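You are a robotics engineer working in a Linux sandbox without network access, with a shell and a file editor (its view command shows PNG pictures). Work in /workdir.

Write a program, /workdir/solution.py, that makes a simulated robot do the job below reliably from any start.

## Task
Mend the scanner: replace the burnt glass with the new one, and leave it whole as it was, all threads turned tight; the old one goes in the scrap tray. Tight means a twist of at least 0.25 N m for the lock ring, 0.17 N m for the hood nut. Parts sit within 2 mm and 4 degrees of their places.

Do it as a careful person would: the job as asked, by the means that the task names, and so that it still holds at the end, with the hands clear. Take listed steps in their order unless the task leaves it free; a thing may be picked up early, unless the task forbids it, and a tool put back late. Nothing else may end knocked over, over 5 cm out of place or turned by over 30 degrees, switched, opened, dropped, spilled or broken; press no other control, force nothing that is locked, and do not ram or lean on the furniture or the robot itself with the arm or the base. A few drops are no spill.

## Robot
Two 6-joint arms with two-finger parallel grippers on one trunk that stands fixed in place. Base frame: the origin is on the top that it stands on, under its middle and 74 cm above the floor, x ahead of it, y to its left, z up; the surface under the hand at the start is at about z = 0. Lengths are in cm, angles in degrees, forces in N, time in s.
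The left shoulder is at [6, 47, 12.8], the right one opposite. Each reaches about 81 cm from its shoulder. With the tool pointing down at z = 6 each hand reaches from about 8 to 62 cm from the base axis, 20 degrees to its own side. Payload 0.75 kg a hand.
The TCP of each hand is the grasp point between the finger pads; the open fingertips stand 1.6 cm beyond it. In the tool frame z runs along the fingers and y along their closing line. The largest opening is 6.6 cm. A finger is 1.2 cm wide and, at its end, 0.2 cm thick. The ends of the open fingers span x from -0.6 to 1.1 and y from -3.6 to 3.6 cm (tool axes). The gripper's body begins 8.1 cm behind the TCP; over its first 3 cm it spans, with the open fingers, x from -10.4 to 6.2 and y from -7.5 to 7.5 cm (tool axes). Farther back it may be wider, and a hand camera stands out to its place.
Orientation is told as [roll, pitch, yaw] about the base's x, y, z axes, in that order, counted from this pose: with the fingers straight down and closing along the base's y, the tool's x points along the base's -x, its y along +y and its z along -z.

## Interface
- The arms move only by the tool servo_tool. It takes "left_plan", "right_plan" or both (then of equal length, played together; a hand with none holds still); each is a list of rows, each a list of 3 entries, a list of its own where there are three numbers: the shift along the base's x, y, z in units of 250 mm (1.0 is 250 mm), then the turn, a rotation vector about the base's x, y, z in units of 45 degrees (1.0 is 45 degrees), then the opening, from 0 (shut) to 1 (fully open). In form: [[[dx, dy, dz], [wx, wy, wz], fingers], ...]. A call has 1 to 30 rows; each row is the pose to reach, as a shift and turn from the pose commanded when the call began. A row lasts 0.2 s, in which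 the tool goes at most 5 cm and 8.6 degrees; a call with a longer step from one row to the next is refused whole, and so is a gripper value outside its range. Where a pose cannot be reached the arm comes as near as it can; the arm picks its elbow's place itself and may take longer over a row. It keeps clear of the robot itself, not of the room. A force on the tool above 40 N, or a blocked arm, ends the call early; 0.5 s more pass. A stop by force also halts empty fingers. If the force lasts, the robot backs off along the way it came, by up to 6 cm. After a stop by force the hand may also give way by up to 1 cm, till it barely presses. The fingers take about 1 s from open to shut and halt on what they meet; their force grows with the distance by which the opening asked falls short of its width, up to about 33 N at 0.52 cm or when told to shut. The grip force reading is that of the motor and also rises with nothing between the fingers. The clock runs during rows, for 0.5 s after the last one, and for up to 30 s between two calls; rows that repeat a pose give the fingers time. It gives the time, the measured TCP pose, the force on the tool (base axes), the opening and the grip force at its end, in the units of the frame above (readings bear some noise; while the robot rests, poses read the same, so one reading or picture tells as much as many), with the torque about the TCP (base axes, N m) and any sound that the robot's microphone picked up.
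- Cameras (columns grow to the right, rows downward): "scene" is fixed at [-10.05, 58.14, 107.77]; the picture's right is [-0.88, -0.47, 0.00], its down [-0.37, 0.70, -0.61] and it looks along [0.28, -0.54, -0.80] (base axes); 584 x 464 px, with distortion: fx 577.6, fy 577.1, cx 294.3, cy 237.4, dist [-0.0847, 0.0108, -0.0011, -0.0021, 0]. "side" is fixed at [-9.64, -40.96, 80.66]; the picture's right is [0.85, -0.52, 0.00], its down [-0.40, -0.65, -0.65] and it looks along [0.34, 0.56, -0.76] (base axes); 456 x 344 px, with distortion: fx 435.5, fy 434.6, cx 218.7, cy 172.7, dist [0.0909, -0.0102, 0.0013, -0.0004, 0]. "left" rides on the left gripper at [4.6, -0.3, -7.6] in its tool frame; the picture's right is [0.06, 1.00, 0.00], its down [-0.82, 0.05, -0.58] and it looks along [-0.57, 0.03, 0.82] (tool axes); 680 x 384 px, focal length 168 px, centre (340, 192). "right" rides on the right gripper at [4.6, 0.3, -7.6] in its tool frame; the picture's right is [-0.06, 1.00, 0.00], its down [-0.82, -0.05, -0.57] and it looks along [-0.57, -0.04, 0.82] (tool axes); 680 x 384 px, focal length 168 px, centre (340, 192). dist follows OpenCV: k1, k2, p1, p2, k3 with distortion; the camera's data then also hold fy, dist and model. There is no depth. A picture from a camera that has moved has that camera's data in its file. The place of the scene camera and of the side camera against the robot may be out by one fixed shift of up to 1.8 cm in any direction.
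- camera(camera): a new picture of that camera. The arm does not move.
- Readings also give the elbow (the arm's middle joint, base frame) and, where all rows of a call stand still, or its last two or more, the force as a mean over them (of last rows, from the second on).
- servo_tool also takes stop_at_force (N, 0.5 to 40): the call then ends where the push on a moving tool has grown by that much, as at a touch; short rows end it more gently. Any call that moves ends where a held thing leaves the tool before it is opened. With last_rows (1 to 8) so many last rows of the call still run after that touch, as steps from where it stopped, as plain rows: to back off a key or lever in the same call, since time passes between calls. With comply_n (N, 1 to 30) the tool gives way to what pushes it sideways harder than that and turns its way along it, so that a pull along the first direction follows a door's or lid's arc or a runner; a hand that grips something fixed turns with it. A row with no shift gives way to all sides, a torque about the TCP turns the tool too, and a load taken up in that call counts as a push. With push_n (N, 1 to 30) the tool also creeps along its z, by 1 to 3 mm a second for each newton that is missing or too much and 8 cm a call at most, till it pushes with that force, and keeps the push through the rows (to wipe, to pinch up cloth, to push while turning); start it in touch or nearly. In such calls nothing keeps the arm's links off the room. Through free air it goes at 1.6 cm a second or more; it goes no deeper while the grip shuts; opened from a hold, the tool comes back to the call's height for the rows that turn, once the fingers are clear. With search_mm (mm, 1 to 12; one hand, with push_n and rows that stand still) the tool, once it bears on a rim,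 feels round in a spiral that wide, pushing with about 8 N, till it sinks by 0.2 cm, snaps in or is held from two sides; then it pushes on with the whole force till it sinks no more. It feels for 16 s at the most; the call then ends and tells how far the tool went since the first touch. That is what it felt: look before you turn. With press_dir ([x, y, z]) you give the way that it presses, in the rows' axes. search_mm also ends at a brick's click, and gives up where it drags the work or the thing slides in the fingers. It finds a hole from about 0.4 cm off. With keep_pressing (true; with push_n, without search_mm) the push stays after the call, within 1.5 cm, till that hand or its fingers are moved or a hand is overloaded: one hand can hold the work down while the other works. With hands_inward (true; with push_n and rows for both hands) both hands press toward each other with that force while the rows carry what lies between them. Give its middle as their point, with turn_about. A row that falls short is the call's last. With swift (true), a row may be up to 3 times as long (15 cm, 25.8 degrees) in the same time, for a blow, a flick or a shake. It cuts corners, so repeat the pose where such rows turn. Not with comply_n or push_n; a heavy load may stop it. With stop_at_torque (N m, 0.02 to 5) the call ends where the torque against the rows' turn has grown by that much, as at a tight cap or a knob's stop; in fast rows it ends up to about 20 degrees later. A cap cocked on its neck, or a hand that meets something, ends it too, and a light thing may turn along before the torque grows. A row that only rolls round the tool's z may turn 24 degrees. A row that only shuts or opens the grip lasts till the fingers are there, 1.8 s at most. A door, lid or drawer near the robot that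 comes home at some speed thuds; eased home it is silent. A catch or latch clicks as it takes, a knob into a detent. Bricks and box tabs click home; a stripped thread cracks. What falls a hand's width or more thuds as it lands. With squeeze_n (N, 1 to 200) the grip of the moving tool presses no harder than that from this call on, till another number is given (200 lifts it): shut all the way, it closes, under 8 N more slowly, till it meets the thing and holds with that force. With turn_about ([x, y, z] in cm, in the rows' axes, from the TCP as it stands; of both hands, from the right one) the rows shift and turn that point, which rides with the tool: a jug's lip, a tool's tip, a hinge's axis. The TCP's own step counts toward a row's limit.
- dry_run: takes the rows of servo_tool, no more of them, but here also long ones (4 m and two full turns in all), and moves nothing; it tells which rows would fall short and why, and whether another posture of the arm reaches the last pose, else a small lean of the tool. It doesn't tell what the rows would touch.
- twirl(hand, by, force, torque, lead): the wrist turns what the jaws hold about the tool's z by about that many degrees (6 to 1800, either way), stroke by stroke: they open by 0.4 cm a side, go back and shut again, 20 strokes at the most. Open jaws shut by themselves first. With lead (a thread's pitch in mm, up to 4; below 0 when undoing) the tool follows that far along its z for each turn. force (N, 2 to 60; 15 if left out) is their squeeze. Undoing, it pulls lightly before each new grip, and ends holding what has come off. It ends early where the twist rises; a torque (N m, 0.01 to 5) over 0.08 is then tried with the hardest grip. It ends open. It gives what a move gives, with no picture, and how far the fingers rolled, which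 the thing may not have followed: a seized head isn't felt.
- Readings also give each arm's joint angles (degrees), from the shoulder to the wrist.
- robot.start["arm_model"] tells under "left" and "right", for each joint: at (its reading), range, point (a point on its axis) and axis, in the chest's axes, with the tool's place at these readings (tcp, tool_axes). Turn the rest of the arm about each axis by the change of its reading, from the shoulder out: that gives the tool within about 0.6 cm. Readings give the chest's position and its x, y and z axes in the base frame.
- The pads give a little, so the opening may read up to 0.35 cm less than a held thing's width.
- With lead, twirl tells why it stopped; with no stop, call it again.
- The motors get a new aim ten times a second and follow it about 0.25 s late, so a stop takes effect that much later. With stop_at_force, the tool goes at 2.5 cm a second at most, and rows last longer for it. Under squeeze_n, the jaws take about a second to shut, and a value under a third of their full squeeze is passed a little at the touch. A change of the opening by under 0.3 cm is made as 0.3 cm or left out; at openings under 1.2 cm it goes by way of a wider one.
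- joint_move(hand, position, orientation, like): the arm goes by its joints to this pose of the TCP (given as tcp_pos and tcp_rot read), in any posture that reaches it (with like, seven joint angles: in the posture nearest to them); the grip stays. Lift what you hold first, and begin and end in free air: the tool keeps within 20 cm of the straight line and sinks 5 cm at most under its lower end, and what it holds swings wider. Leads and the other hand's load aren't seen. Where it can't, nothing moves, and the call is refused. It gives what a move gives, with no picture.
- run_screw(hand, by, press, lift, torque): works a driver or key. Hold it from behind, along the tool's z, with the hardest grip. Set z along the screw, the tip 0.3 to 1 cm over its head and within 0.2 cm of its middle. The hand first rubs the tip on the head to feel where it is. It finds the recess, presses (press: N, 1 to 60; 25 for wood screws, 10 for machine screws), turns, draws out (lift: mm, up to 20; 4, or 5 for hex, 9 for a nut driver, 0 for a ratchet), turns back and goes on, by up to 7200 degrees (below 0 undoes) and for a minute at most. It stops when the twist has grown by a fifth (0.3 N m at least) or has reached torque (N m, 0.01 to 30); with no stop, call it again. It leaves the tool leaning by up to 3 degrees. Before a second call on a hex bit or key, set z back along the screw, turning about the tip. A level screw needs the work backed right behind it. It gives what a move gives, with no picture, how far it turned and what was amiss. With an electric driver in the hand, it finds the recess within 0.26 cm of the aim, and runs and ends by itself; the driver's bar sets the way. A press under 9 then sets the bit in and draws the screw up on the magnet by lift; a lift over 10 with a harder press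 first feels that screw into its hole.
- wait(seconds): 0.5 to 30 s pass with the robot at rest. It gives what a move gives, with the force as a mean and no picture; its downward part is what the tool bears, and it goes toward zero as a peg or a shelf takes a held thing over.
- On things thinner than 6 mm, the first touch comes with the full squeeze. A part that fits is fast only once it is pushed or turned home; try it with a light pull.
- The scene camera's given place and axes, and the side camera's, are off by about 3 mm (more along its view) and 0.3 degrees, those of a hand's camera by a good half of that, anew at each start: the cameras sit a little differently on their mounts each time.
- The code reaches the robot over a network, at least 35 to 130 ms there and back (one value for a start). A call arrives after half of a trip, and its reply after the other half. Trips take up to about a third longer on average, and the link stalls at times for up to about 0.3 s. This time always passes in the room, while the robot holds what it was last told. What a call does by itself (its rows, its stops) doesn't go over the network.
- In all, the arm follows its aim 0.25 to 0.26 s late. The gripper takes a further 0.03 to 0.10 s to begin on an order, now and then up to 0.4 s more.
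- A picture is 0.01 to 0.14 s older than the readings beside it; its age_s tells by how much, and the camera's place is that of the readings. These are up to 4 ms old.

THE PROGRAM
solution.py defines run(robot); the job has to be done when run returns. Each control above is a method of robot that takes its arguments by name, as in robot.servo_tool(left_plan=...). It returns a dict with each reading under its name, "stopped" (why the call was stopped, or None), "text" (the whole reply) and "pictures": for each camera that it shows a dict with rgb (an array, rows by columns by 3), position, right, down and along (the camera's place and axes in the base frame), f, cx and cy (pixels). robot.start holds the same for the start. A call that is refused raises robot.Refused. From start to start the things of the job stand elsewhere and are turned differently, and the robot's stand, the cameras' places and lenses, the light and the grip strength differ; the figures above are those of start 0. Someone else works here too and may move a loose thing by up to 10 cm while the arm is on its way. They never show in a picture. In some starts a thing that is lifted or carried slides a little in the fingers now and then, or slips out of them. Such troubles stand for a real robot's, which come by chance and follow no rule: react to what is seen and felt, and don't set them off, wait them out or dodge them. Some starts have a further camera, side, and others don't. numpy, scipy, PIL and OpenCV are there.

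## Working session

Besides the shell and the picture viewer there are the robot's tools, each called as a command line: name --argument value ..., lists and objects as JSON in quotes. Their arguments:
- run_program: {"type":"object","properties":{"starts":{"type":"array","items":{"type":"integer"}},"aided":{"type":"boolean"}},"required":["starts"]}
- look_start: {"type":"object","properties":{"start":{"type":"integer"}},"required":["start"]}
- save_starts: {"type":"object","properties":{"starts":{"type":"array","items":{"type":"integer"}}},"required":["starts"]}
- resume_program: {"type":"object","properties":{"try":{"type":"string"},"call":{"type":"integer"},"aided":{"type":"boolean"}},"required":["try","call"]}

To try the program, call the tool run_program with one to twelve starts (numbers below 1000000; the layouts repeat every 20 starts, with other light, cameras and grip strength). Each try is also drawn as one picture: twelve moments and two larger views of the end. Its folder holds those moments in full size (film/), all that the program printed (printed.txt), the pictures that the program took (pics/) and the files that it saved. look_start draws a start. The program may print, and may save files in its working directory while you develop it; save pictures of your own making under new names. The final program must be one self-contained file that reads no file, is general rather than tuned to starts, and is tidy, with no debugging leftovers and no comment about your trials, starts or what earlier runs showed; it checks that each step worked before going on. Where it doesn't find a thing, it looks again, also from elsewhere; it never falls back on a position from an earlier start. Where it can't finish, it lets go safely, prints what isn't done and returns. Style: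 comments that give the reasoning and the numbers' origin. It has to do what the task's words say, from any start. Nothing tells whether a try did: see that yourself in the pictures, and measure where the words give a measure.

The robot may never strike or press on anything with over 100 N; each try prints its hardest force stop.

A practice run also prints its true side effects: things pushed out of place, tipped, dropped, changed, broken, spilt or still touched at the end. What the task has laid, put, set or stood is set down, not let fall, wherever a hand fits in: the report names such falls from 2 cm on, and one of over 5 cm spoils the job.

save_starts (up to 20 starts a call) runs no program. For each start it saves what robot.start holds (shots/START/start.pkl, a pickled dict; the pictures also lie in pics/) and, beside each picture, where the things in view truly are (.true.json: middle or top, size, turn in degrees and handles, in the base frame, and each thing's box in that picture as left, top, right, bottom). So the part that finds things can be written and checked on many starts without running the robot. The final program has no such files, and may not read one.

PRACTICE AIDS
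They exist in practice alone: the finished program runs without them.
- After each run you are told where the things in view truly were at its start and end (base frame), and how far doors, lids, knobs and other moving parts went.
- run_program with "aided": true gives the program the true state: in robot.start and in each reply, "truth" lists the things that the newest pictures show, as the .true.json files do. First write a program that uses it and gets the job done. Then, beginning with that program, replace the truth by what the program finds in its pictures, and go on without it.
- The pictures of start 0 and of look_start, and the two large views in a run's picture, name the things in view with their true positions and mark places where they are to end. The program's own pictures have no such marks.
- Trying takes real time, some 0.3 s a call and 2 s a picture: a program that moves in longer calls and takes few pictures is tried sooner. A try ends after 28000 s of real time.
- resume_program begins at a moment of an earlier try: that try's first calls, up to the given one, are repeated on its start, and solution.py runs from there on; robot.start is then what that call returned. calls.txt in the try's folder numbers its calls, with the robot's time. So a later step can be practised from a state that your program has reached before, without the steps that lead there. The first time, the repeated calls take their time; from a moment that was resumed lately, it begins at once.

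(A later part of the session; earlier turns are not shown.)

View /workdir/tmp/left.png

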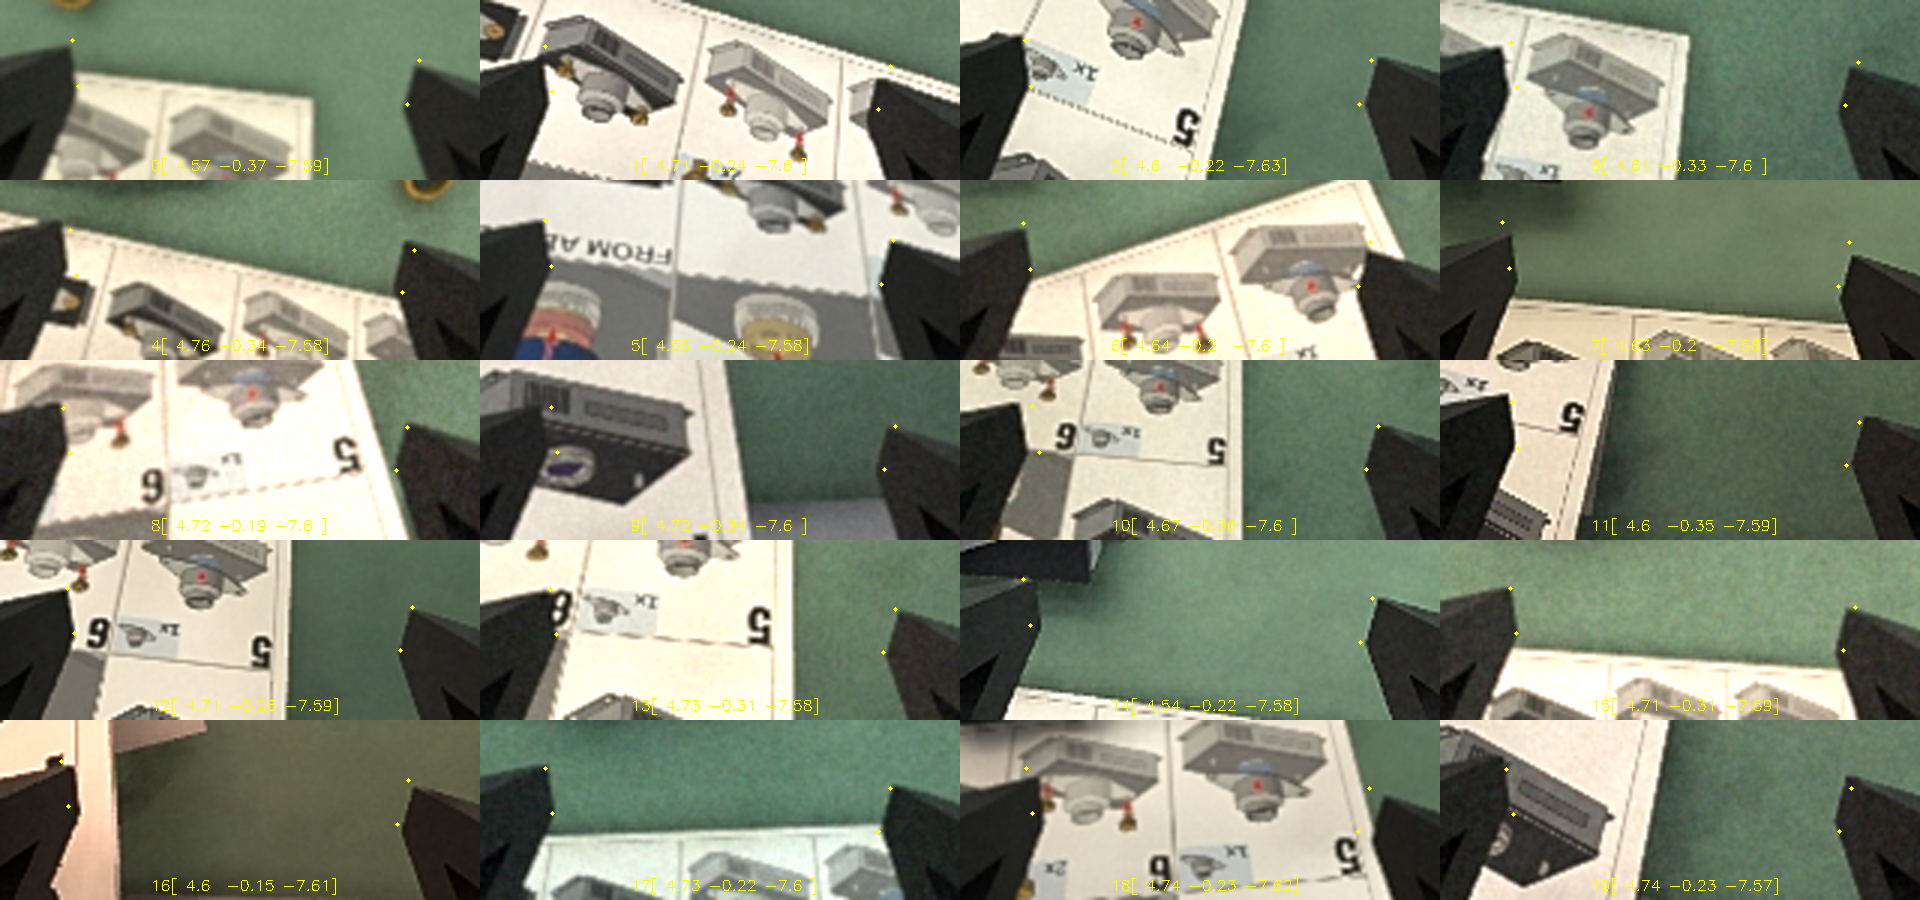

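```bash
cd /workdir; cat > v0.py <<'EOF'
import numpy as np, cv2
from scipy.spatial.transform import Rotation as Rot
R0=np.diag([-1.,1,-1])
def rv(v): return Rot.from_rotvec(v,degrees=True).as_matrix()
def nominal(h):
    s=1 if h=='left' else -1
    B=np.array([[s*.0597,.9982,.0002],[-.8166,s*.0488,-.5751],[-.5741,s*.0343,.8181]]).T
    u,_,vt=np.linalg.svd(B)
    return u@vt,np.array([4.647,-s*.283,-7.594])
def proj(R,p,X):
    v=(X-p)@R
    return v[...,:2]/v[...,2:]*168.4+[339.5,191.5]
def sample(img,uv):
    sh=uv.shape[:-1]; uv=uv.reshape(-1,sh[-1],2).astype(np.float32)
    return cv2.remap(img,uv[...,0],uv[...,1],cv2.INTER_LINEAR,borderMode=cv2.BORDER_REPLICATE).reshape(*sh,-1)
def find_edges(img,uv,n,reach):
    """dark inside, outward normal n -> offset, strength"""
    d=np.arange(-reach-2,reach+2.01,.25)
    pr=sample(img,uv[:,None]+n[:,None]*d[None,:,None])
    g=np.linalg.norm(pr[:,8:]-pr[:,:-8],axis=2)*(pr[:,8:].max(2)>pr[:,:-8].max(2))
    dd=d[4:-4]
    inside=pr[:,:-8].max(2)
    sc=g/(inside+25)*np.exp(-.5*(dd/reach)**2)
    sc[:,:4]=0;sc[:,-4:]=0
    k=sc.argmax(1); off=np.zeros(len(uv));st=np.zeros(len(uv))
    for i,j in enumerate(k):
        lo,hi=max(j-4,0),j+5
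        j=lo+g[i,lo:hi].argmax()
        lo,hi=max(j-6,0),j+7
        w=np.clip(g[i,lo:hi]-.6*g[i,j],0,None)+1e-9
        off[i]=(w*dd[lo:hi]).sum()/w.sum(); st[i]=g[i,j]
    return off,st
EOF
cat > fing.py <<'EOF'
from v0 import *
import pickle
from scipy.optimize import least_squares
np.set_printoptions(precision=3,suppress=True,linewidth=160)
data=[];ids={}
for s in range(20):
    d=pickle.load(open(f'shots/{s}/start.pkl','rb'))
    for h in('left','right'): data.append((ids.setdefault((s,h),len(ids)),h,d[h+'_gripper_width'],d['pictures'][h]['rgb'].astype(np.float32)))
for s in (0,4):
    for l in pickle.load(open(f'runs/003_start{s}/log.pkl','rb'))[:5]: data.append((ids[(s,'left')],'left',l['read']['left_gripper_width'],l['pic']['rgb'].astype(np.float32)))
# model: A(x,y,z) B(x,y,z) C(x,y | z=-2) D(x,y | z=-4)
m0=np.array([.94,0,1.55,0,0,1.55,2.0,1.7,-1.3,0.1])
def pts(m,w):
    out=[];tn=[]
    for s in(-1,1):
        A=np.array([m[0],s*(w/2+m[1]),m[2]]);B=np.array([m[3],s*(w/2+m[4]),m[5]]);C=np.array([m[6],s*(w/2+m[7]),-2]);D=np.array([m[8],s*(w/2+m[9]),-4])
        for a,b,t,sg in((A,B,np.linspace(.2,.8,8),1),(C,A,np.linspace(.4,.93,14),1),(B,D,np.linspace(.05,.8,16),1)):
            out.append(a+t[:,None]*(b-a));tn.append(np.tile((b-a)*.01*-s,(len(t),1)))
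    return np.vstack(out),np.vstack(tn)
def cam(h,e):
    R,p=nominal(h);return rv(e[3:])@R,p+e[:3]
def norm(R,p,X,T):
    t=proj(R,p,X+T)-proj(R,p,X);t/=np.linalg.norm(t,axis=1)[:,None];return np.c_[t[:,1],-t[:,0]]
x=np.r_[m0,np.zeros(6*len(ids))]
for it,reach in enumerate((8,6,4,3,2,2,2)):
    ms=[]
    for i,h,w,img in data:
        R,p=cam(h,x[10+6*i:16+6*i]);X,T=pts(x[:10],w);uv=proj(R,p,X);n=norm(R,p,X,T)
        off,st=find_edges(img,uv,n,reach);ms.append((uv+off[:,None]*n,n,np.clip(st/30,0,1)))
    def res(x):
        r=[]
        for (i,h,w,img),(q,n,wt) in zip(data,ms):
            R,p=cam(h,x[10+6*i:16+6*i]);X,T=pts(x[:10],w)
            r.append(((proj(R,p,X)-q)*n).sum(1)*wt/.4)
        return np.concatenate(r)
    pri=np.r_[np.full(10,1/1.),np.tile([1/.1]*3+[1/.1]*3,len(ids))];x0=np.r_[m0,np.zeros(6*len(ids))]
    for k in range(2):
        r=res(x);J=np.zeros((len(r),len(x)));N=len(r)//len(data)
        for j in range(10):
            y=x.copy();y[j]+=1e-4;J[:,j]=(res(y)-r)/1e-4
        for j in range(6):
            y=x.copy();y[10+j::6]+=1e-4;dr=(res(y)-r)/1e-4
            for q,(i,*_) in enumerate(data): J[q*N:q*N+N,10+6*i+j]=dr[q*N:q*N+N]
        W=1/(1+(r/(reach/1.5))**2)
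        x=x-np.linalg.solve(J.T@(J*W[:,None])+np.diag(pri**2),J.T@(r*W)+pri**2*(x-x0))
    print(reach,x[:10],np.median(abs(r))*.4)
E=x[10:].reshape(-1,6);print(E.mean(0),E.std(0));print(E[[ids[(0,'left')],ids[(0,'right')],ids[(4,'left')]]])
ims=[]
for i,h,w,img in data[-10:-4]:
    R,p=cam(h,x[10+6*i:16+6*i]);X,T=pts(x[:10],w);uv=proj(R,p,X)
    im=cv2.resize(np.clip(img[130:350,170:510]*1.6,0,255).astype('uint8'),None,fx=2,fy=2)
    for u in uv: cv2.circle(im,tuple(int(v) for v in (u-[170,130]+.5)*2),1,(255,255,0),-1)
    ims.append(im)
cv2.imwrite('tmp/a.png',np.vstack([np.hstack(ims[:3]),np.hstack(ims[3:])])[...,::-1])
EOF
time python3 fing.py
```

```text
8 [ 0.883  0.02   1.639 -0.116  0.005  1.591  1.481  2.836 -2.045  0.504] 0.20527651046027323
6 [ 0.876  0.027  1.653 -0.119  0.005  1.591  1.685  1.184 -2.147  0.569] 0.1139839803712929
4 [ 0.869  0.029  1.653 -0.117  0.004  1.585  1.612  1.689 -2.14   0.566] 0.10302052610352315
3 [ 0.877  0.027  1.647 -0.119  0.005  1.588  1.572  1.875 -2.129  0.562] 0.09350587544506378
2 [ 0.883  0.026  1.642 -0.119  0.006  1.59   1.569  1.869 -2.125  0.56 ] 0.09245728078481569
2 [ 0.883  0.026  1.642 -0.119  0.006  1.59   1.569  1.871 -2.125  0.56 ] 0.09189767679191102
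2 [ 0.883  0.026  1.642 -0.119  0.006  1.59   1.569  1.871 -2.125  0.56 ] 0.09179483719436568
[ 0.    -0.007 -0.    -0.003  0.     0.005] [0.152 0.106 0.168 0.057 0.028 0.088]
[[-0.029 -0.045  0.027 -0.079 -0.033  0.056]
 [-0.114  0.028  0.096 -0.03   0.034  0.045]
 [-0.065  0.128 -0.079 -0.124 -0.094 -0.046]]
real	0m2.846s
user	0m4.176s
sys	0m0.272s
```

View /workdir/tmp/a.png

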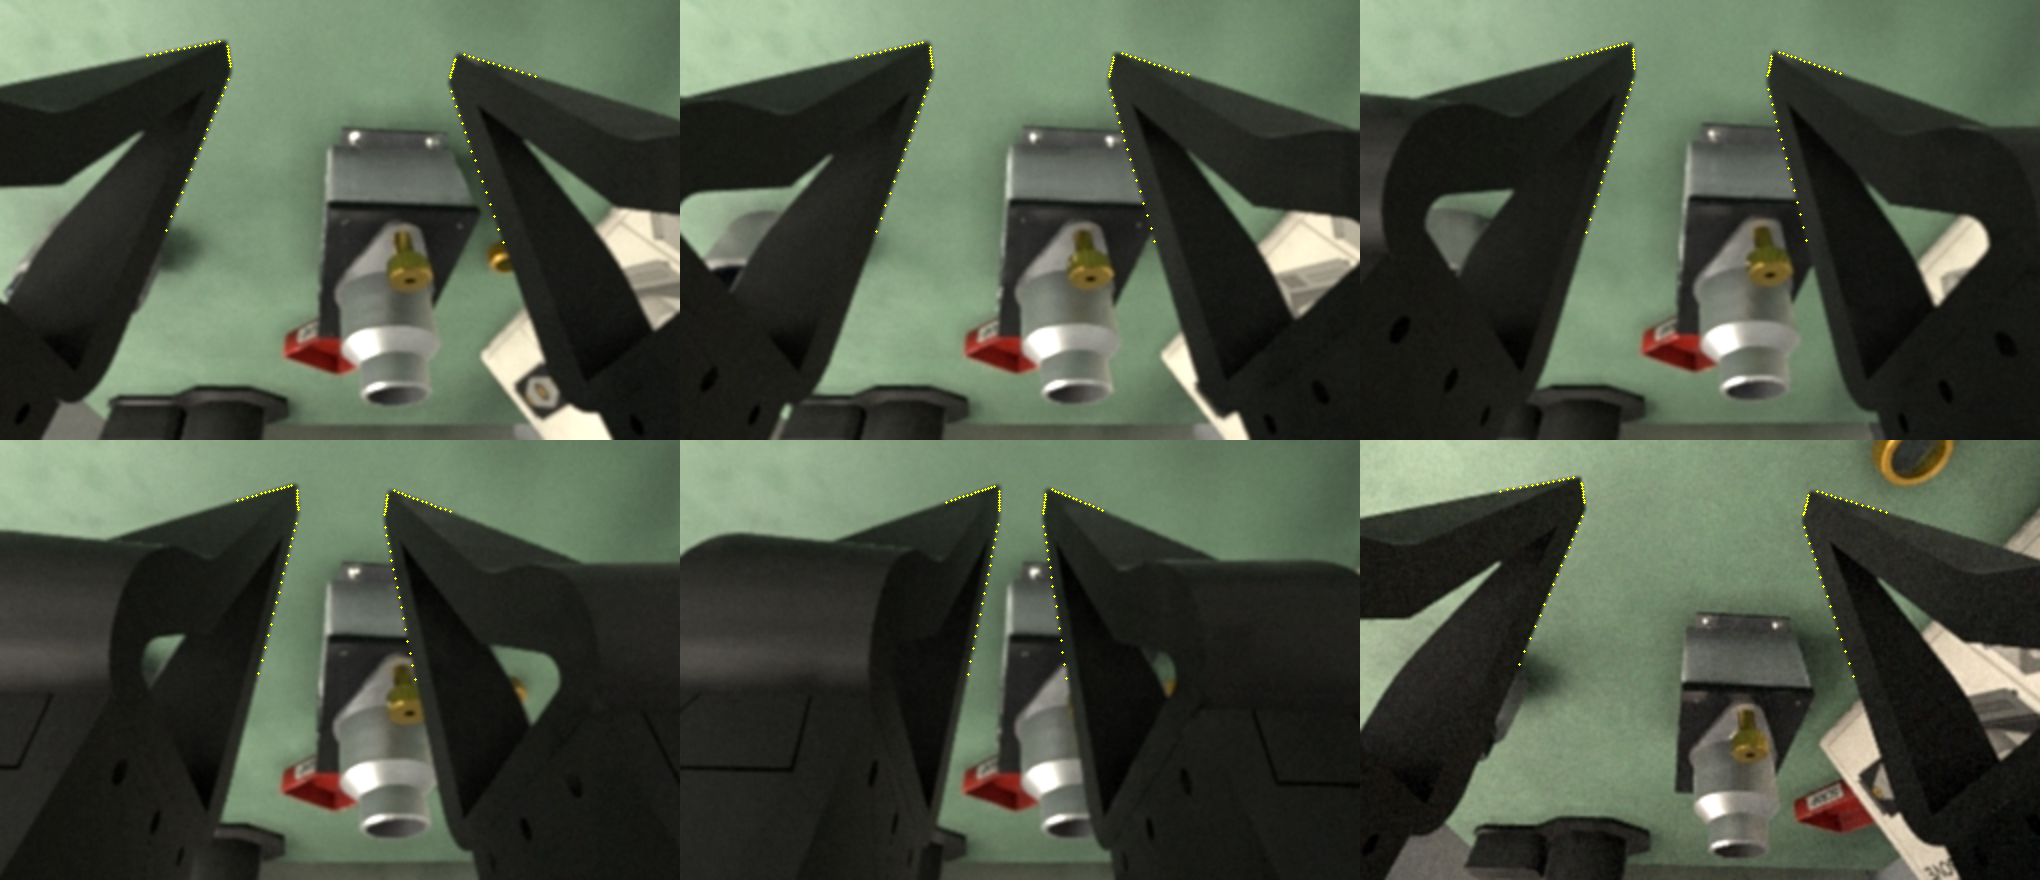

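```bash
cd /workdir; cat >> v0.py <<'EOF'
FM=np.array([.883,.026,1.642,-.119,.006,1.59,1.569,1.871,-2.125,.56])
def finger_pts(w,m=FM):
    out=[];tn=[]
    for s in(-1,1):
        A=np.array([m[0],s*(w/2+m[1]),m[2]]);B=np.array([m[3],s*(w/2+m[4]),m[5]]);C=np.array([m[6],s*(w/2+m[7]),-2]);D=np.array([m[8],s*(w/2+m[9]),-4])
        for a,b,t in((A,B,np.linspace(.2,.8,8)),(C,A,np.linspace(.4,.93,14)),(B,D,np.linspace(.05,.8,16))):
            out.append(a+t[:,None]*(b-a));tn.append(np.tile((b-a)*.01*-s,(len(t),1)))
    return np.vstack(out),np.vstack(tn)
def normals(R,p,X,T):
    t=proj(R,p,X+T)-proj(R,p,X);t/=np.linalg.norm(t,axis=1)[:,None];return np.c_[t[:,1],-t[:,0]]
def calib(h,w,img):
    R,p0=nominal(h);p=p0.copy();X,T=finger_pts(w)
    for reach in(8,5,3,2,2):
        uv=proj(R,p,X);n=normals(R,p,X,T);off,st=find_edges(img,uv,n,reach)
        J=np.stack([((proj(R,p+e*1e-3,X)-uv)*n).sum(1)/1e-3 for e in np.eye(3)],1);d=np.zeros(3)
        for k in range(4):
            W=np.clip(st/30,0,1)**2/(1+((J@d-off)/(reach/5))**2)/.16
            d=np.linalg.solve(J.T@(J*W[:,None])+np.eye(3)*40,J.T@(off*W)+40*(p0-p))
        p=p+d
    return R,p
def finger_mask(Rc,pc,w):
    m=np.zeros((384,680),np.uint8)
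    for s in(-1,1):
        P=np.array([[.883,.03,1.64],[-.12,0,1.6],[-2.125,.56,-4],[-2.1,.5,-7],[2.2,1,-7],[2.2,5,-7],[3.35,4.3,-4.6],[3.35,1,-4.6],[1.569,1.87,-2]]);P[:,1]=s*(P[:,1]+w/2)
        uv=proj(Rc,pc,P[[0,1,2,8]]);A,B,D,C=uv
        far=A+(C-A)*2.2
        poly=[B+(D-B)*4,B,A,far,far+[s*150,-5],far+[s*600,20],far+[s*600,900]]
        cv2.fillPoly(m,[np.round(poly).astype(np.int32)],1)
    return m
def circle(c,r,n=24):
    a=np.arange(n)*2*np.pi/n
    return np.array(c)+r*np.c_[np.cos(a),np.sin(a),0*a]
def hull(m,R,p,pts):
    cv2.fillConvexPoly(m,cv2.convexHull(np.round(proj(R,p,pts)).astype(np.int32)),1)
def plate_pts(p,a=4.5,b=8.75,z=6.2,t=.5):
    C=np.array([[-a,-b],[a,-b],[a,b],[-a,b]]);X=[];T=[];S=[]
    for i in range(4):
        u,v=C[i],C[(i+1)%4];L=np.linalg.norm(v-u);n=[17,35][i%2];s=np.linspace(.3/L,1-.3/L,n)[:,None]
        out=np.array([(v-u)[1],-(v-u)[0]])/L
        vis=(p[:2]-u)@out>0
        X.append(np.c_[u+s*(v-u),np.full(n,z-t*vis)]);T.append(np.tile(np.r_[u-v,0]/L*.01,(n,1)));S+=[i+4*vis]*n
    return np.vstack(X),np.vstack(T),np.array(S)
def track(img,R,p,mask,sig=(1,3),reaches=(14,9,6,4,3,2,2),**kw):
    R0_,p0=R.copy(),p.copy()
    for reach in reaches:
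        X,T,S=plate_pts(p,**kw)
        m=mask.copy()
        hull(m,R,p,np.vstack([circle([0,0,6.2],3.25),circle([0,0,10.3],3.25),circle([0,0,12.6],2.2)]))
        hull(m,R,p,np.vstack([circle([0,0,6.6],3.25),circle([0,7,6.6],1.2),circle([0,-7,6.6],1.2)]))
        for y in(-7,7): hull(m,R,p,np.vstack([circle([0,y,6.6],.6),circle([0,y,8.4],1.2),circle([0,y,9.4],1.2)]))
        m=cv2.dilate(m,np.ones((5,5),np.uint8));m[:3]=m[-3:]=1;m[:,:3]=m[:,-3:]=1
        uv=proj(R,p,X);ok=sample(m,uv[None])[0,:,0]==0
        X,T,S,uv=X[ok],T[ok],S[ok],uv[ok]
        n=normals(R,p,X,T);off,st=find_edges(img,uv,n,reach)
        J=np.stack([((proj(rv(e[3:])@R,p+e[:3],X)-uv)*n).sum(1)/1e-3 for e in np.eye(6)*1e-3],1)
        pri=np.diag([1/sig[0]**2]*3+[1/sig[1]**2]*3);e0=np.r_[p0-p,Rot.from_matrix(R0_@R.T).as_rotvec(degrees=True)];d=np.zeros(6)
        for k in range(6):
            W=np.clip(st/25,0,1)**2/(1+((J@d-off)/(reach/5*(3 if k==0 else 1)))**2)/.25
            H=J.T@(J*W[:,None])+pri
            d=np.linalg.solve(H,J.T@(off*W)+pri@e0)
        p=p+d[:3];R=rv(d[3:])@R
    return R,p,dict(uv=uv+off[:,None]*n,res=off-J@d,S=S,W=W,cov=np.linalg.inv(H),n=n,X=X,mask=m)
EOF
cat > t1.py <<'EOF'
from v0 import *
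import pickle,sys
np.set_printoptions(precision=2,suppress=True,linewidth=160)
ims=[];out={}
for s,c in((0,[24.5,5,0]),(4,[24.5,0,0])):
    L=pickle.load(open(f'runs/003_start{s}/log.pkl','rb'))
    Rc,pc=calib('left',6.6,L[0]['pic']['rgb'].astype(np.float32));print(pc)
    rs=[];out[s]=[]
    for l in L[7:]:
        r=l['read'];Rt=Rot.from_euler('xyz',r['left_tcp_rot'],degrees=True).as_matrix()@R0;pt=np.array(r['left_tcp_pos'])
        img=l['pic']['rgb'].astype(np.float32)
        R,p,I=track(img,Rt@Rc,pt+Rt@pc-c,finger_mask(Rc,pc,6.6))
        Rt2=R@Rc.T;pt2=p+c-Rt2@pc
        print(pt,np.array(r['left_tcp_rot']),'err',pt2-pt,Rot.from_matrix(Rt2@Rt.T).as_rotvec(degrees=True),'sd',np.sqrt(np.diag(I['cov']))[3:],'%.2f'%np.median(abs(I['res'])),len(I['res']))
        out[s].append((r,pt2,Rt2,I['cov']))
        im=img*1.3;im[I['mask']>0]*=.7;im=cv2.resize(np.clip(im[20:260,150:530],0,255).astype('uint8'),None,fx=1.7,fy=1.7)
        for u,w in zip(I['uv'],I['W']): cv2.circle(im,tuple(int(v) for v in (u-[150,20]+.5)*1.7),1,(255,255,0) if w>1 else (255,0,0),-1)
        ims.append(im)
pickle.dump(out,open('tmp/trk.pkl','wb'))
ims=[ims[i] for i in (0,2,3,4,5,7,8,10,19,20,23,43)]
cv2.imwrite('tmp/a.png',np.vstack([np.hstack(ims[i*3:i*3+3]) for i in range(4)])[...,::-1])
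EOF
python3 t1.py
```

```text
[ 4.62 -0.32 -7.58]
[24.84  5.26 21.84] [-0.1 -0.5  0. ] err [-0.31 -0.52 -0.26] [-1.93 -0.65  1.03] sd [0.52 0.54 0.13] 0.20 80
[24.62  4.68 16.44] [-0.6 -0.2  0.2] err [-0.36 -0.49 -0.2 ] [-2.04 -0.8   1.1 ] sd [0.56 0.51 0.09] 0.12 59
[24.32  4.89 16.06] [ -0.3   0.5 -44.2] err [-0.36 -0.62 -0.24] [-1.67 -0.89  1.23] sd [0.34 0.46 0.12] 0.20 67
[24.34  4.94 15.79] [ -0.6   0.3 -90.1] err [-0.52 -1.09 -0.49] [-0.66 -1.49  1.64] sd [0.34 0.58 0.1 ] 0.19 67
[24.47 11.78 14.82] [ -0.7   0.5 -90.7] err [-0.05 -0.71 -0.43] [-1.76  0.63  1.29] sd [0.34 1.06 0.1 ] 0.12 72
[24.71 12.41 14.89] [  1.4   0.2 -45.3] err [-0.23 -0.72 -0.1 ] [-1.31 -0.23  1.5 ] sd [0.77 2.04 0.16] 0.15 55
[24.33 12.18 14.93] [ 1.1 -0.9  0.2] err [-0.18 -0.39 -0.5 ] [-2.84 -1.24  1.2 ] sd [0.23 0.31 0.07] 0.14 74
[24.3  11.76 17.54] [ 0.9 -0.7 29.5] err [-0.38 -0.58 -0.22] [-1.61 -1.18  1.2 ] sd [0.33 0.54 0.11] 0.11 63
[24.77  5.06 18.56] [-1.3 -0.5 60.6] err [-0.36 -0.7  -0.32] [-0.96 -0.88  1.21] sd [0.35 0.64 0.1 ] 0.18 76
[24.16  4.76 18.31] [-0.4  0.9  0.2] err [-0.13 -0.43 -0.23] [-2.22  0.11  0.74] sd [0.58 0.57 0.11] 0.21 63
[20.72  5.01 17.44] [ 0.9  0.4 -0.7] err [ 0.13 -0.62 -0.21] [-1.55  1.08  1.29] sd [0.43 0.35 0.16] 0.12 66
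[28.27  5.19 18.41] [-0.3 -0.2  1. ] err [-0.27 -0.52 -0.29] [-1.78 -0.75  1.11] sd [0.31 0.45 0.06] 0.18 86
[24.96  8.74 17.95] [ 0.1  0.  -0.4] err [-0.4  -0.56 -0.25] [-1.88 -1.29  1.2 ] sd [0.41 0.45 0.09] 0.10 70
[24.38  1.31 18.1 ] [ 0.1  0.  -0.3] err [-0.41 -0.73 -0.36] [-0.96 -1.26  1.01] sd [0.45 0.6  0.12] 0.26 69
[24.58  4.39 17.46] [0.4 9.8 0.7] err [-0.13 -0.39 -0.34] [-2.08  0.33  1.32] sd [0.55 0.6  0.11] 0.22 65
[24.39  5.37 18.07] [-0.1 -9.1 -0.7] err [ 0.24 -0.64 -0.3 ] [-1.77  1.7   0.91] sd [0.32 0.36 0.08] 0.13 76
[24.21  5.3  18.51] [ 9.3 -1.   0.2] err [-0.05 -0.36 -0.36] [-2.5   0.23  0.43] sd [0.65 0.57 0.1 ] 0.25 67
[24.58  4.6  17.35] [-8.9  0.4 -0.1] err [-0.37 -0.53 -0.12] [-1.97 -0.77  1.17] sd [0.69 0.57 0.1 ] 0.16 64
[24.83  5.53 18.49] [-1.1 -0.1 -0.2] err [-0.38 -0.56 -0.24] [-1.71 -0.98  1.06] sd [0.6  0.49 0.11] 0.17 66
[24.3  19.45 15.19] [ -0.9   0.6 -59.5] err [-0.2  -0.44  0.13] [-2.05 -0.25  0.82] sd [1.59 1.35 0.72] 0.10 37
[24.5  24.94  8.42] [ -1.   -0.1 -90.2] err [-0.14 -1.05 -0.16] [-1.06 -1.27  1.04] sd [0.27 0.36 0.13] 0.08 76
[16.68 20.8   7.93] [  0.9  -0.1 -60.6] err [-0.07 -1.   -0.17] [-1.54 -0.52  1.09] sd [0.18 0.29 0.17] 0.06 66
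[ 4.57 -0.13 -7.68]
[24.72  0.06 21.75] [ 0.2 -0.5  0.4] err [-0.11 -0.31 -0.11] [-1.96  0.57  0.16] sd [0.55 0.5  0.12] 0.25 78
[24.61 -0.21 15.37] [0.4 0.1 0.3] err [-0.22 -0.41 -0.11] [-1.63  0.43  0.4 ] sd [0.59 0.52 0.09] 0.14 58
[24.   -0.07 15.53] [ -0.9   1.9 -45.1] err [-0.28 -0.44 -0.07] [-1.66  0.13  0.54] sd [0.34 0.53 0.12] 0.18 66
[24.51 -0.   16.09] [ -1.9   0.2 -89.9] err [-0.28 -0.73 -0.36] [-1.64  0.11  0.53] sd [0.34 0.59 0.09] 0.12 71
[24.74  6.69 15.96] [ -0.2  -1.1 -90.1] err [-0.2  -0.48 -0.49] [-2.2   0.75  0.67] sd [0.32 1.07 0.1 ] 0.14 79
[24.71  7.34 15.39] [  1.3  -0.2 -45.6] err [-0.41 -0.65 -0.13] [-1.23 -0.7   1.09] sd [0.79 1.95 0.18] 0.21 56
[24.53  7.21 15.19] [ 0.8 -1.1  0.1] err [-0.33 -0.55 -0.02] [-1.37 -0.09  0.72] sd [0.27 0.32 0.07] 0.11 75
[24.24  6.91 17.39] [ 0.7 -0.3 29.7] err [-0.3  -0.45 -0.11] [-1.46 -0.2   0.51] sd [0.33 0.51 0.11] 0.12 63
[24.63  0.06 18.23] [-0.7 -0.8 60.1] err [-0.   -0.26 -0.09] [-1.75  1.18  0.18] sd [0.4  0.73 0.11] 0.26 74
[24.09 -0.19 18.07] [0.1 1.2 0.7] err [-0.12 -0.3  -0.1 ] [-1.94  0.71  0.23] sd [0.58 0.54 0.13] 0.25 62
[20.79 -0.29 17.32] [ 0.9  0.6 -0.8] err [ 0.25 -0.45 -0.03] [-1.4   2.16  0.6 ] sd [0.47 0.39 0.15] 0.12 64
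[28.65  0.4  18.63] [-0.6 -0.1  0.6] err [-0.24 -0.43 -0.09] [-1.49  0.09  0.28] sd [0.35 0.47 0.07] 0.19 90
[24.69  3.65 17.63] [ 0.1  0.  -0.2] err [-0.32 -0.36 -0.14] [-1.71 -0.1   0.6 ] sd [0.46 0.54 0.09] 0.13 69
[24.3  -3.66 18.28] [-0.2 -0.1 -0.2] err [-0.38 -0.46 -0.08] [-1.25 -0.46 -0.05] sd [0.5  0.65 0.11] 0.17 69
[24.54 -0.47 17.22] [0.8 9.6 1.1] err [ 0.03 -0.18 -0.13] [-2.3   1.5   0.23] sd [0.51 0.57 0.11] 0.24 66
[24.4   0.04 18.19] [-0.1 -9.  -1.3] err [ 0.45 -0.48 -0.23] [-1.31  2.55  0.36] sd [0.34 0.39 0.08] 0.15 76
[24.31  0.24 18.68] [ 9.6 -1.1  0.2] err [-0.19  0.26 -0.12] [-3.87  0.43 -0.37] sd [0.57 0.52 0.1 ] 0.26 67
[24.54 -0.21 17.35] [-9.2  0.2  0.2] err [-0.2  -0.41  0.01] [-1.69  0.39  0.45] sd [0.78 0.6  0.1 ] 0.17 64
[24.78  0.51 18.65] [-1.1  0.3  0. ] err [-0.17 -0.42 -0.05] [-1.41  0.56  0.37] sd [0.61 0.48 0.11] 0.21 66
[24.23 14.49 15.14] [ -1.    0.9 -60.2] err [-0.25 -0.5   0.16] [-1.56  0.36  0.43] sd [1.6  1.33 0.69] 0.08 38
[24.33 20.15  8.15] [ -0.8  -0.4 -89.7] err [-0.16 -1.12 -0.1 ] [-1.42 -0.1   0.77] sd [0.26 0.35 0.12] 0.11 76
[16.66 15.68  8.13] [  0.9  -0.1 -60.4] err [-0.01 -1.01 -0.16] [-1.72  0.36  0.91] sd [0.18 0.29 0.15] 0.06 67
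```

View /workdir/tmp/a.png

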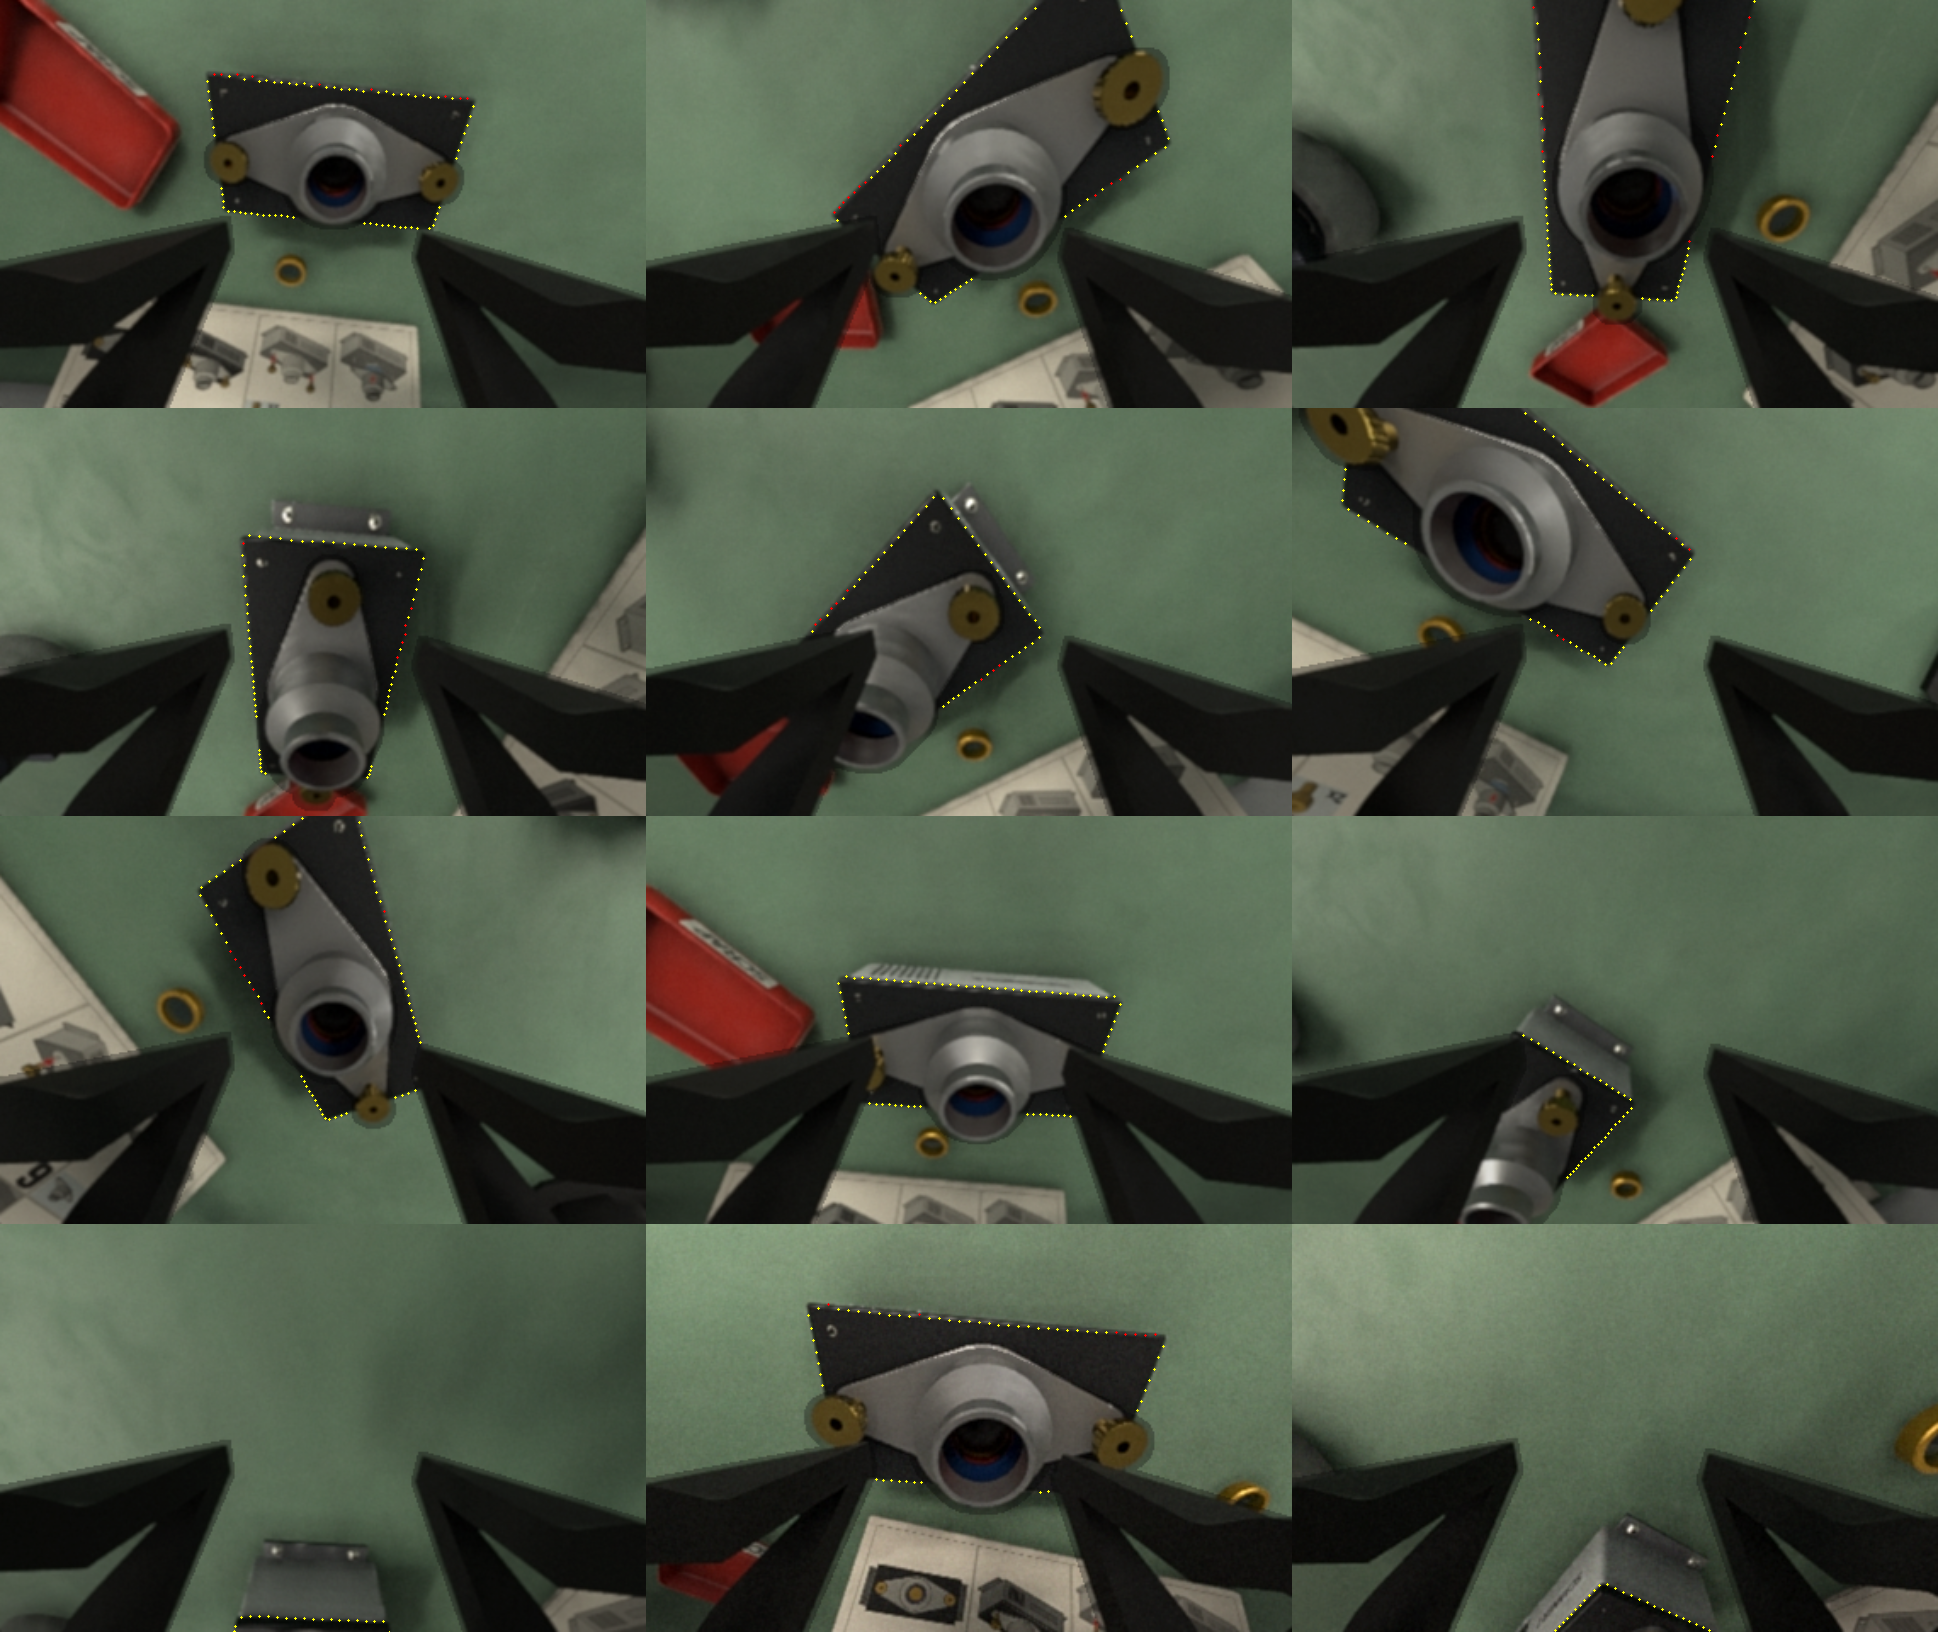

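```bash
cd /workdir; cat > exp_base.py <<'EOF'
import pickle,time
class X:
    def __init__(s,robot):
        s.robot=robot;s.last=robot.start;s.log=[];s.f=open('log.txt','w');s.n=0
        s.truth={}
        s.dp={'left':np.zeros(3),'right':np.zeros(3)};s.dR={'left':np.eye(3),'right':np.eye(3)};s.g={h:s.last[h+'_gripper_width']/6.6 for h in('left','right')}
        s.cam={}
    def say(s,*a):
        print(*a,file=s.f,flush=True)
    def call(s,name,**k):
        r=getattr(s.robot,name)(**k);s.n+=1
        if 'left_tcp_pos' in r: s.last=r
        if name=='camera': s.truth=r.get('truth')
        s.log.append((name,k,r))
        return r
    def extra(s,r):
        return ' | '.join(l for l in r['text'].split('\n') if not l.startswith(('left_','right_','chest','t:')))
    def st(s,h,tag=''):
        r=s.last;p,R=s.true(h)
        s.say(s.n,tag,h,'true',p.round(2),Rot.from_matrix(R@R0.T).as_euler('xyz',degrees=True).round(1),'F',r[h+'_wrist_force'],r[h+'_wrist_torque'],'w',r[h+'_gripper_width'],r[h+'_gripper_force'],'t',r['t'],r['stopped'],s.extra(r))
    def read(s,h):
        return np.array(s.last[h+'_tcp_pos']), Rot.from_euler('xyz',s.last[h+'_tcp_rot'],degrees=True).as_matrix()@R0
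    def true(s,h):
        p,R=s.read(h);return p+s.dp[h],s.dR[h]@R
    def shift(s,h,d,w=(0,0,0),g=None,v=4.,hold=0,**k):
        d=np.array(d,float);w=np.array(w,float)
        if g is not None: s.g[h]=min(1,g/6.6)
        n=int(max(1,np.ceil(np.linalg.norm(d)/v),np.ceil(np.linalg.norm(w)/8)))
        rows=[[list(d*min(i,n)/n/25),list(w*min(i,n)/n/45),min(1,s.g[h])] for i in range(1,n+1+hold)]
        return s.call('servo_tool',**{h+'_plan':rows},**k)
    def move(s,h,p,yaw,g=None,it=1,tol=.08,**k):
        R=rv([0,0,yaw])@R0
        for i in range(it):
            p0,r0=s.true(h);d=np.array(p)-p0;w=Rot.from_matrix(R@r0.T).as_rotvec(degrees=True)
            if i and np.linalg.norm(d)<tol and np.linalg.norm(w)<.5: break
            s.shift(h,d,w,g,**k)
    def pic(s,h,tag=''):
        r=s.call('camera',camera=h)
        cv2.imwrite(f'p{s.n:03d}_{tag}.png',r['pictures'][h]['rgb'][...,::-1])
        if s.truth: s.say('   truth',tag,[(t['name'],t['centre'],t['yaw'],t['tilt']) for t in s.truth if 'centre' in t and t['name'] not in('leaflet','scrap tray')])
        return r['pictures'][h]['rgb'].astype(np.float32)
    def fix(s,h,c,sig=(1,3)):
        img=s.pic(h,'fix');w=s.last[h+'_gripper_width']
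        if h not in s.cam: s.cam[h]=calib(h,w,img)
        Rc,pc=s.cam[h];pt,Rt=s.true(h)
        R,p,I=track(img,Rt@Rc,pt+Rt@pc-c,finger_mask(Rc,pc,w),sig=sig)
        Rt2=R@Rc.T;pt2=p+c-Rt2@pc;pr,Rr=s.read(h)
        s.dp[h]=pt2-pr;s.dR[h]=Rt2@Rr.T
        s.say('   fix',s.dp[h].round(2),Rot.from_matrix(s.dR[h]).as_rotvec(degrees=True).round(1))
    def save(s):
        pickle.dump(s.log,open('log.pkl','wb'))
def run(robot):
    x=X(robot)
    try: exp(x)
    finally: x.save()
EOF
cat > e1.py <<'EOF'
def exp(x):
    c=np.array([24.5,5,0]);h='left'
    x.move('right',[25,-35,20],0)
    x.move(h,c+[0,7,18],-60,it=2);x.fix(h,c)
    x.move(h,c+[0,7,15],0,it=2);x.fix(h,c,(.3,.6))
    x.move(h,c+[0,7,12.5],-45,g=3.8,it=4);x.st(h);x.pic(h,'above')
    x.move(h,c+[0,7,9.9],-45,it=6);x.st(h);x.pic(h,'at')
    for i in range(6):
        r=x.call('twirl',hand=h,by=-360,force=20,lead=-1.0);x.st(h,'twirl');x.say(r['text'] if i==0 else '',r.keys() if i==0 else '');x.pic(h,'tw')
        if x.last[h+'_gripper_force']>5: break
EOF
cat v0.py exp_base.py e1.py > solution.py
```

```text
(no output)
```

run_program --starts '[0]' --aided true

```text
start 0: the program ran to its end; ended at 234 s after 31 calls; force stops 0; side effects: none; picture: runs/004_start0/film.png
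truly, at the start (base frame, cm): new glass middle [37.8, 1.2, 0.8], turned -105.0 degrees; seal ring middle [24.5, 5.0, 8.8], turned -90.0 degrees; air hood middle [24.5, 5.0, 9.4], turned -90.0 degrees; lock ring middle [24.5, 5.0, 8.3], turned -90.0 degrees; hood nut middle [24.5, 12.0, 8.0], turned -90.0 degrees; hood nut middle [24.5, -2.0, 8.0], turned -90.0 degrees; burnt glass middle [24.5, 5.0, 8.0], turned -90.0 degrees; scrap tray top [23.7, -16.5, 0.4], turned -131.0 degrees; scrap tray middle [23.7, -16.5, 1.3], turned -131.0 degrees; leaflet middle [54.2, -3.1, 13.3], turned -93.0 degrees
truly, at the end (base frame, cm): new glass middle [37.8, 1.2, 0.8], turned -105.0 degrees; air hood middle [24.5, 5.0, 9.4], turned -90.0 degrees; lock ring middle [24.5, 5.0, 8.3], turned -90.0 degrees; hood nut middle [24.5, 12.0, 8.6], turned -105.0 degrees; hood nut middle [24.5, -2.0, 8.0], turned -90.0 degrees; scrap tray top [23.7, -16.5, 0.4], turned -131.0 degrees; scrap tray middle [23.7, -16.5, 1.3], turned -131.0 degrees; leaflet middle [54.2, -3.1, 13.3], turned -93.0 degrees
```

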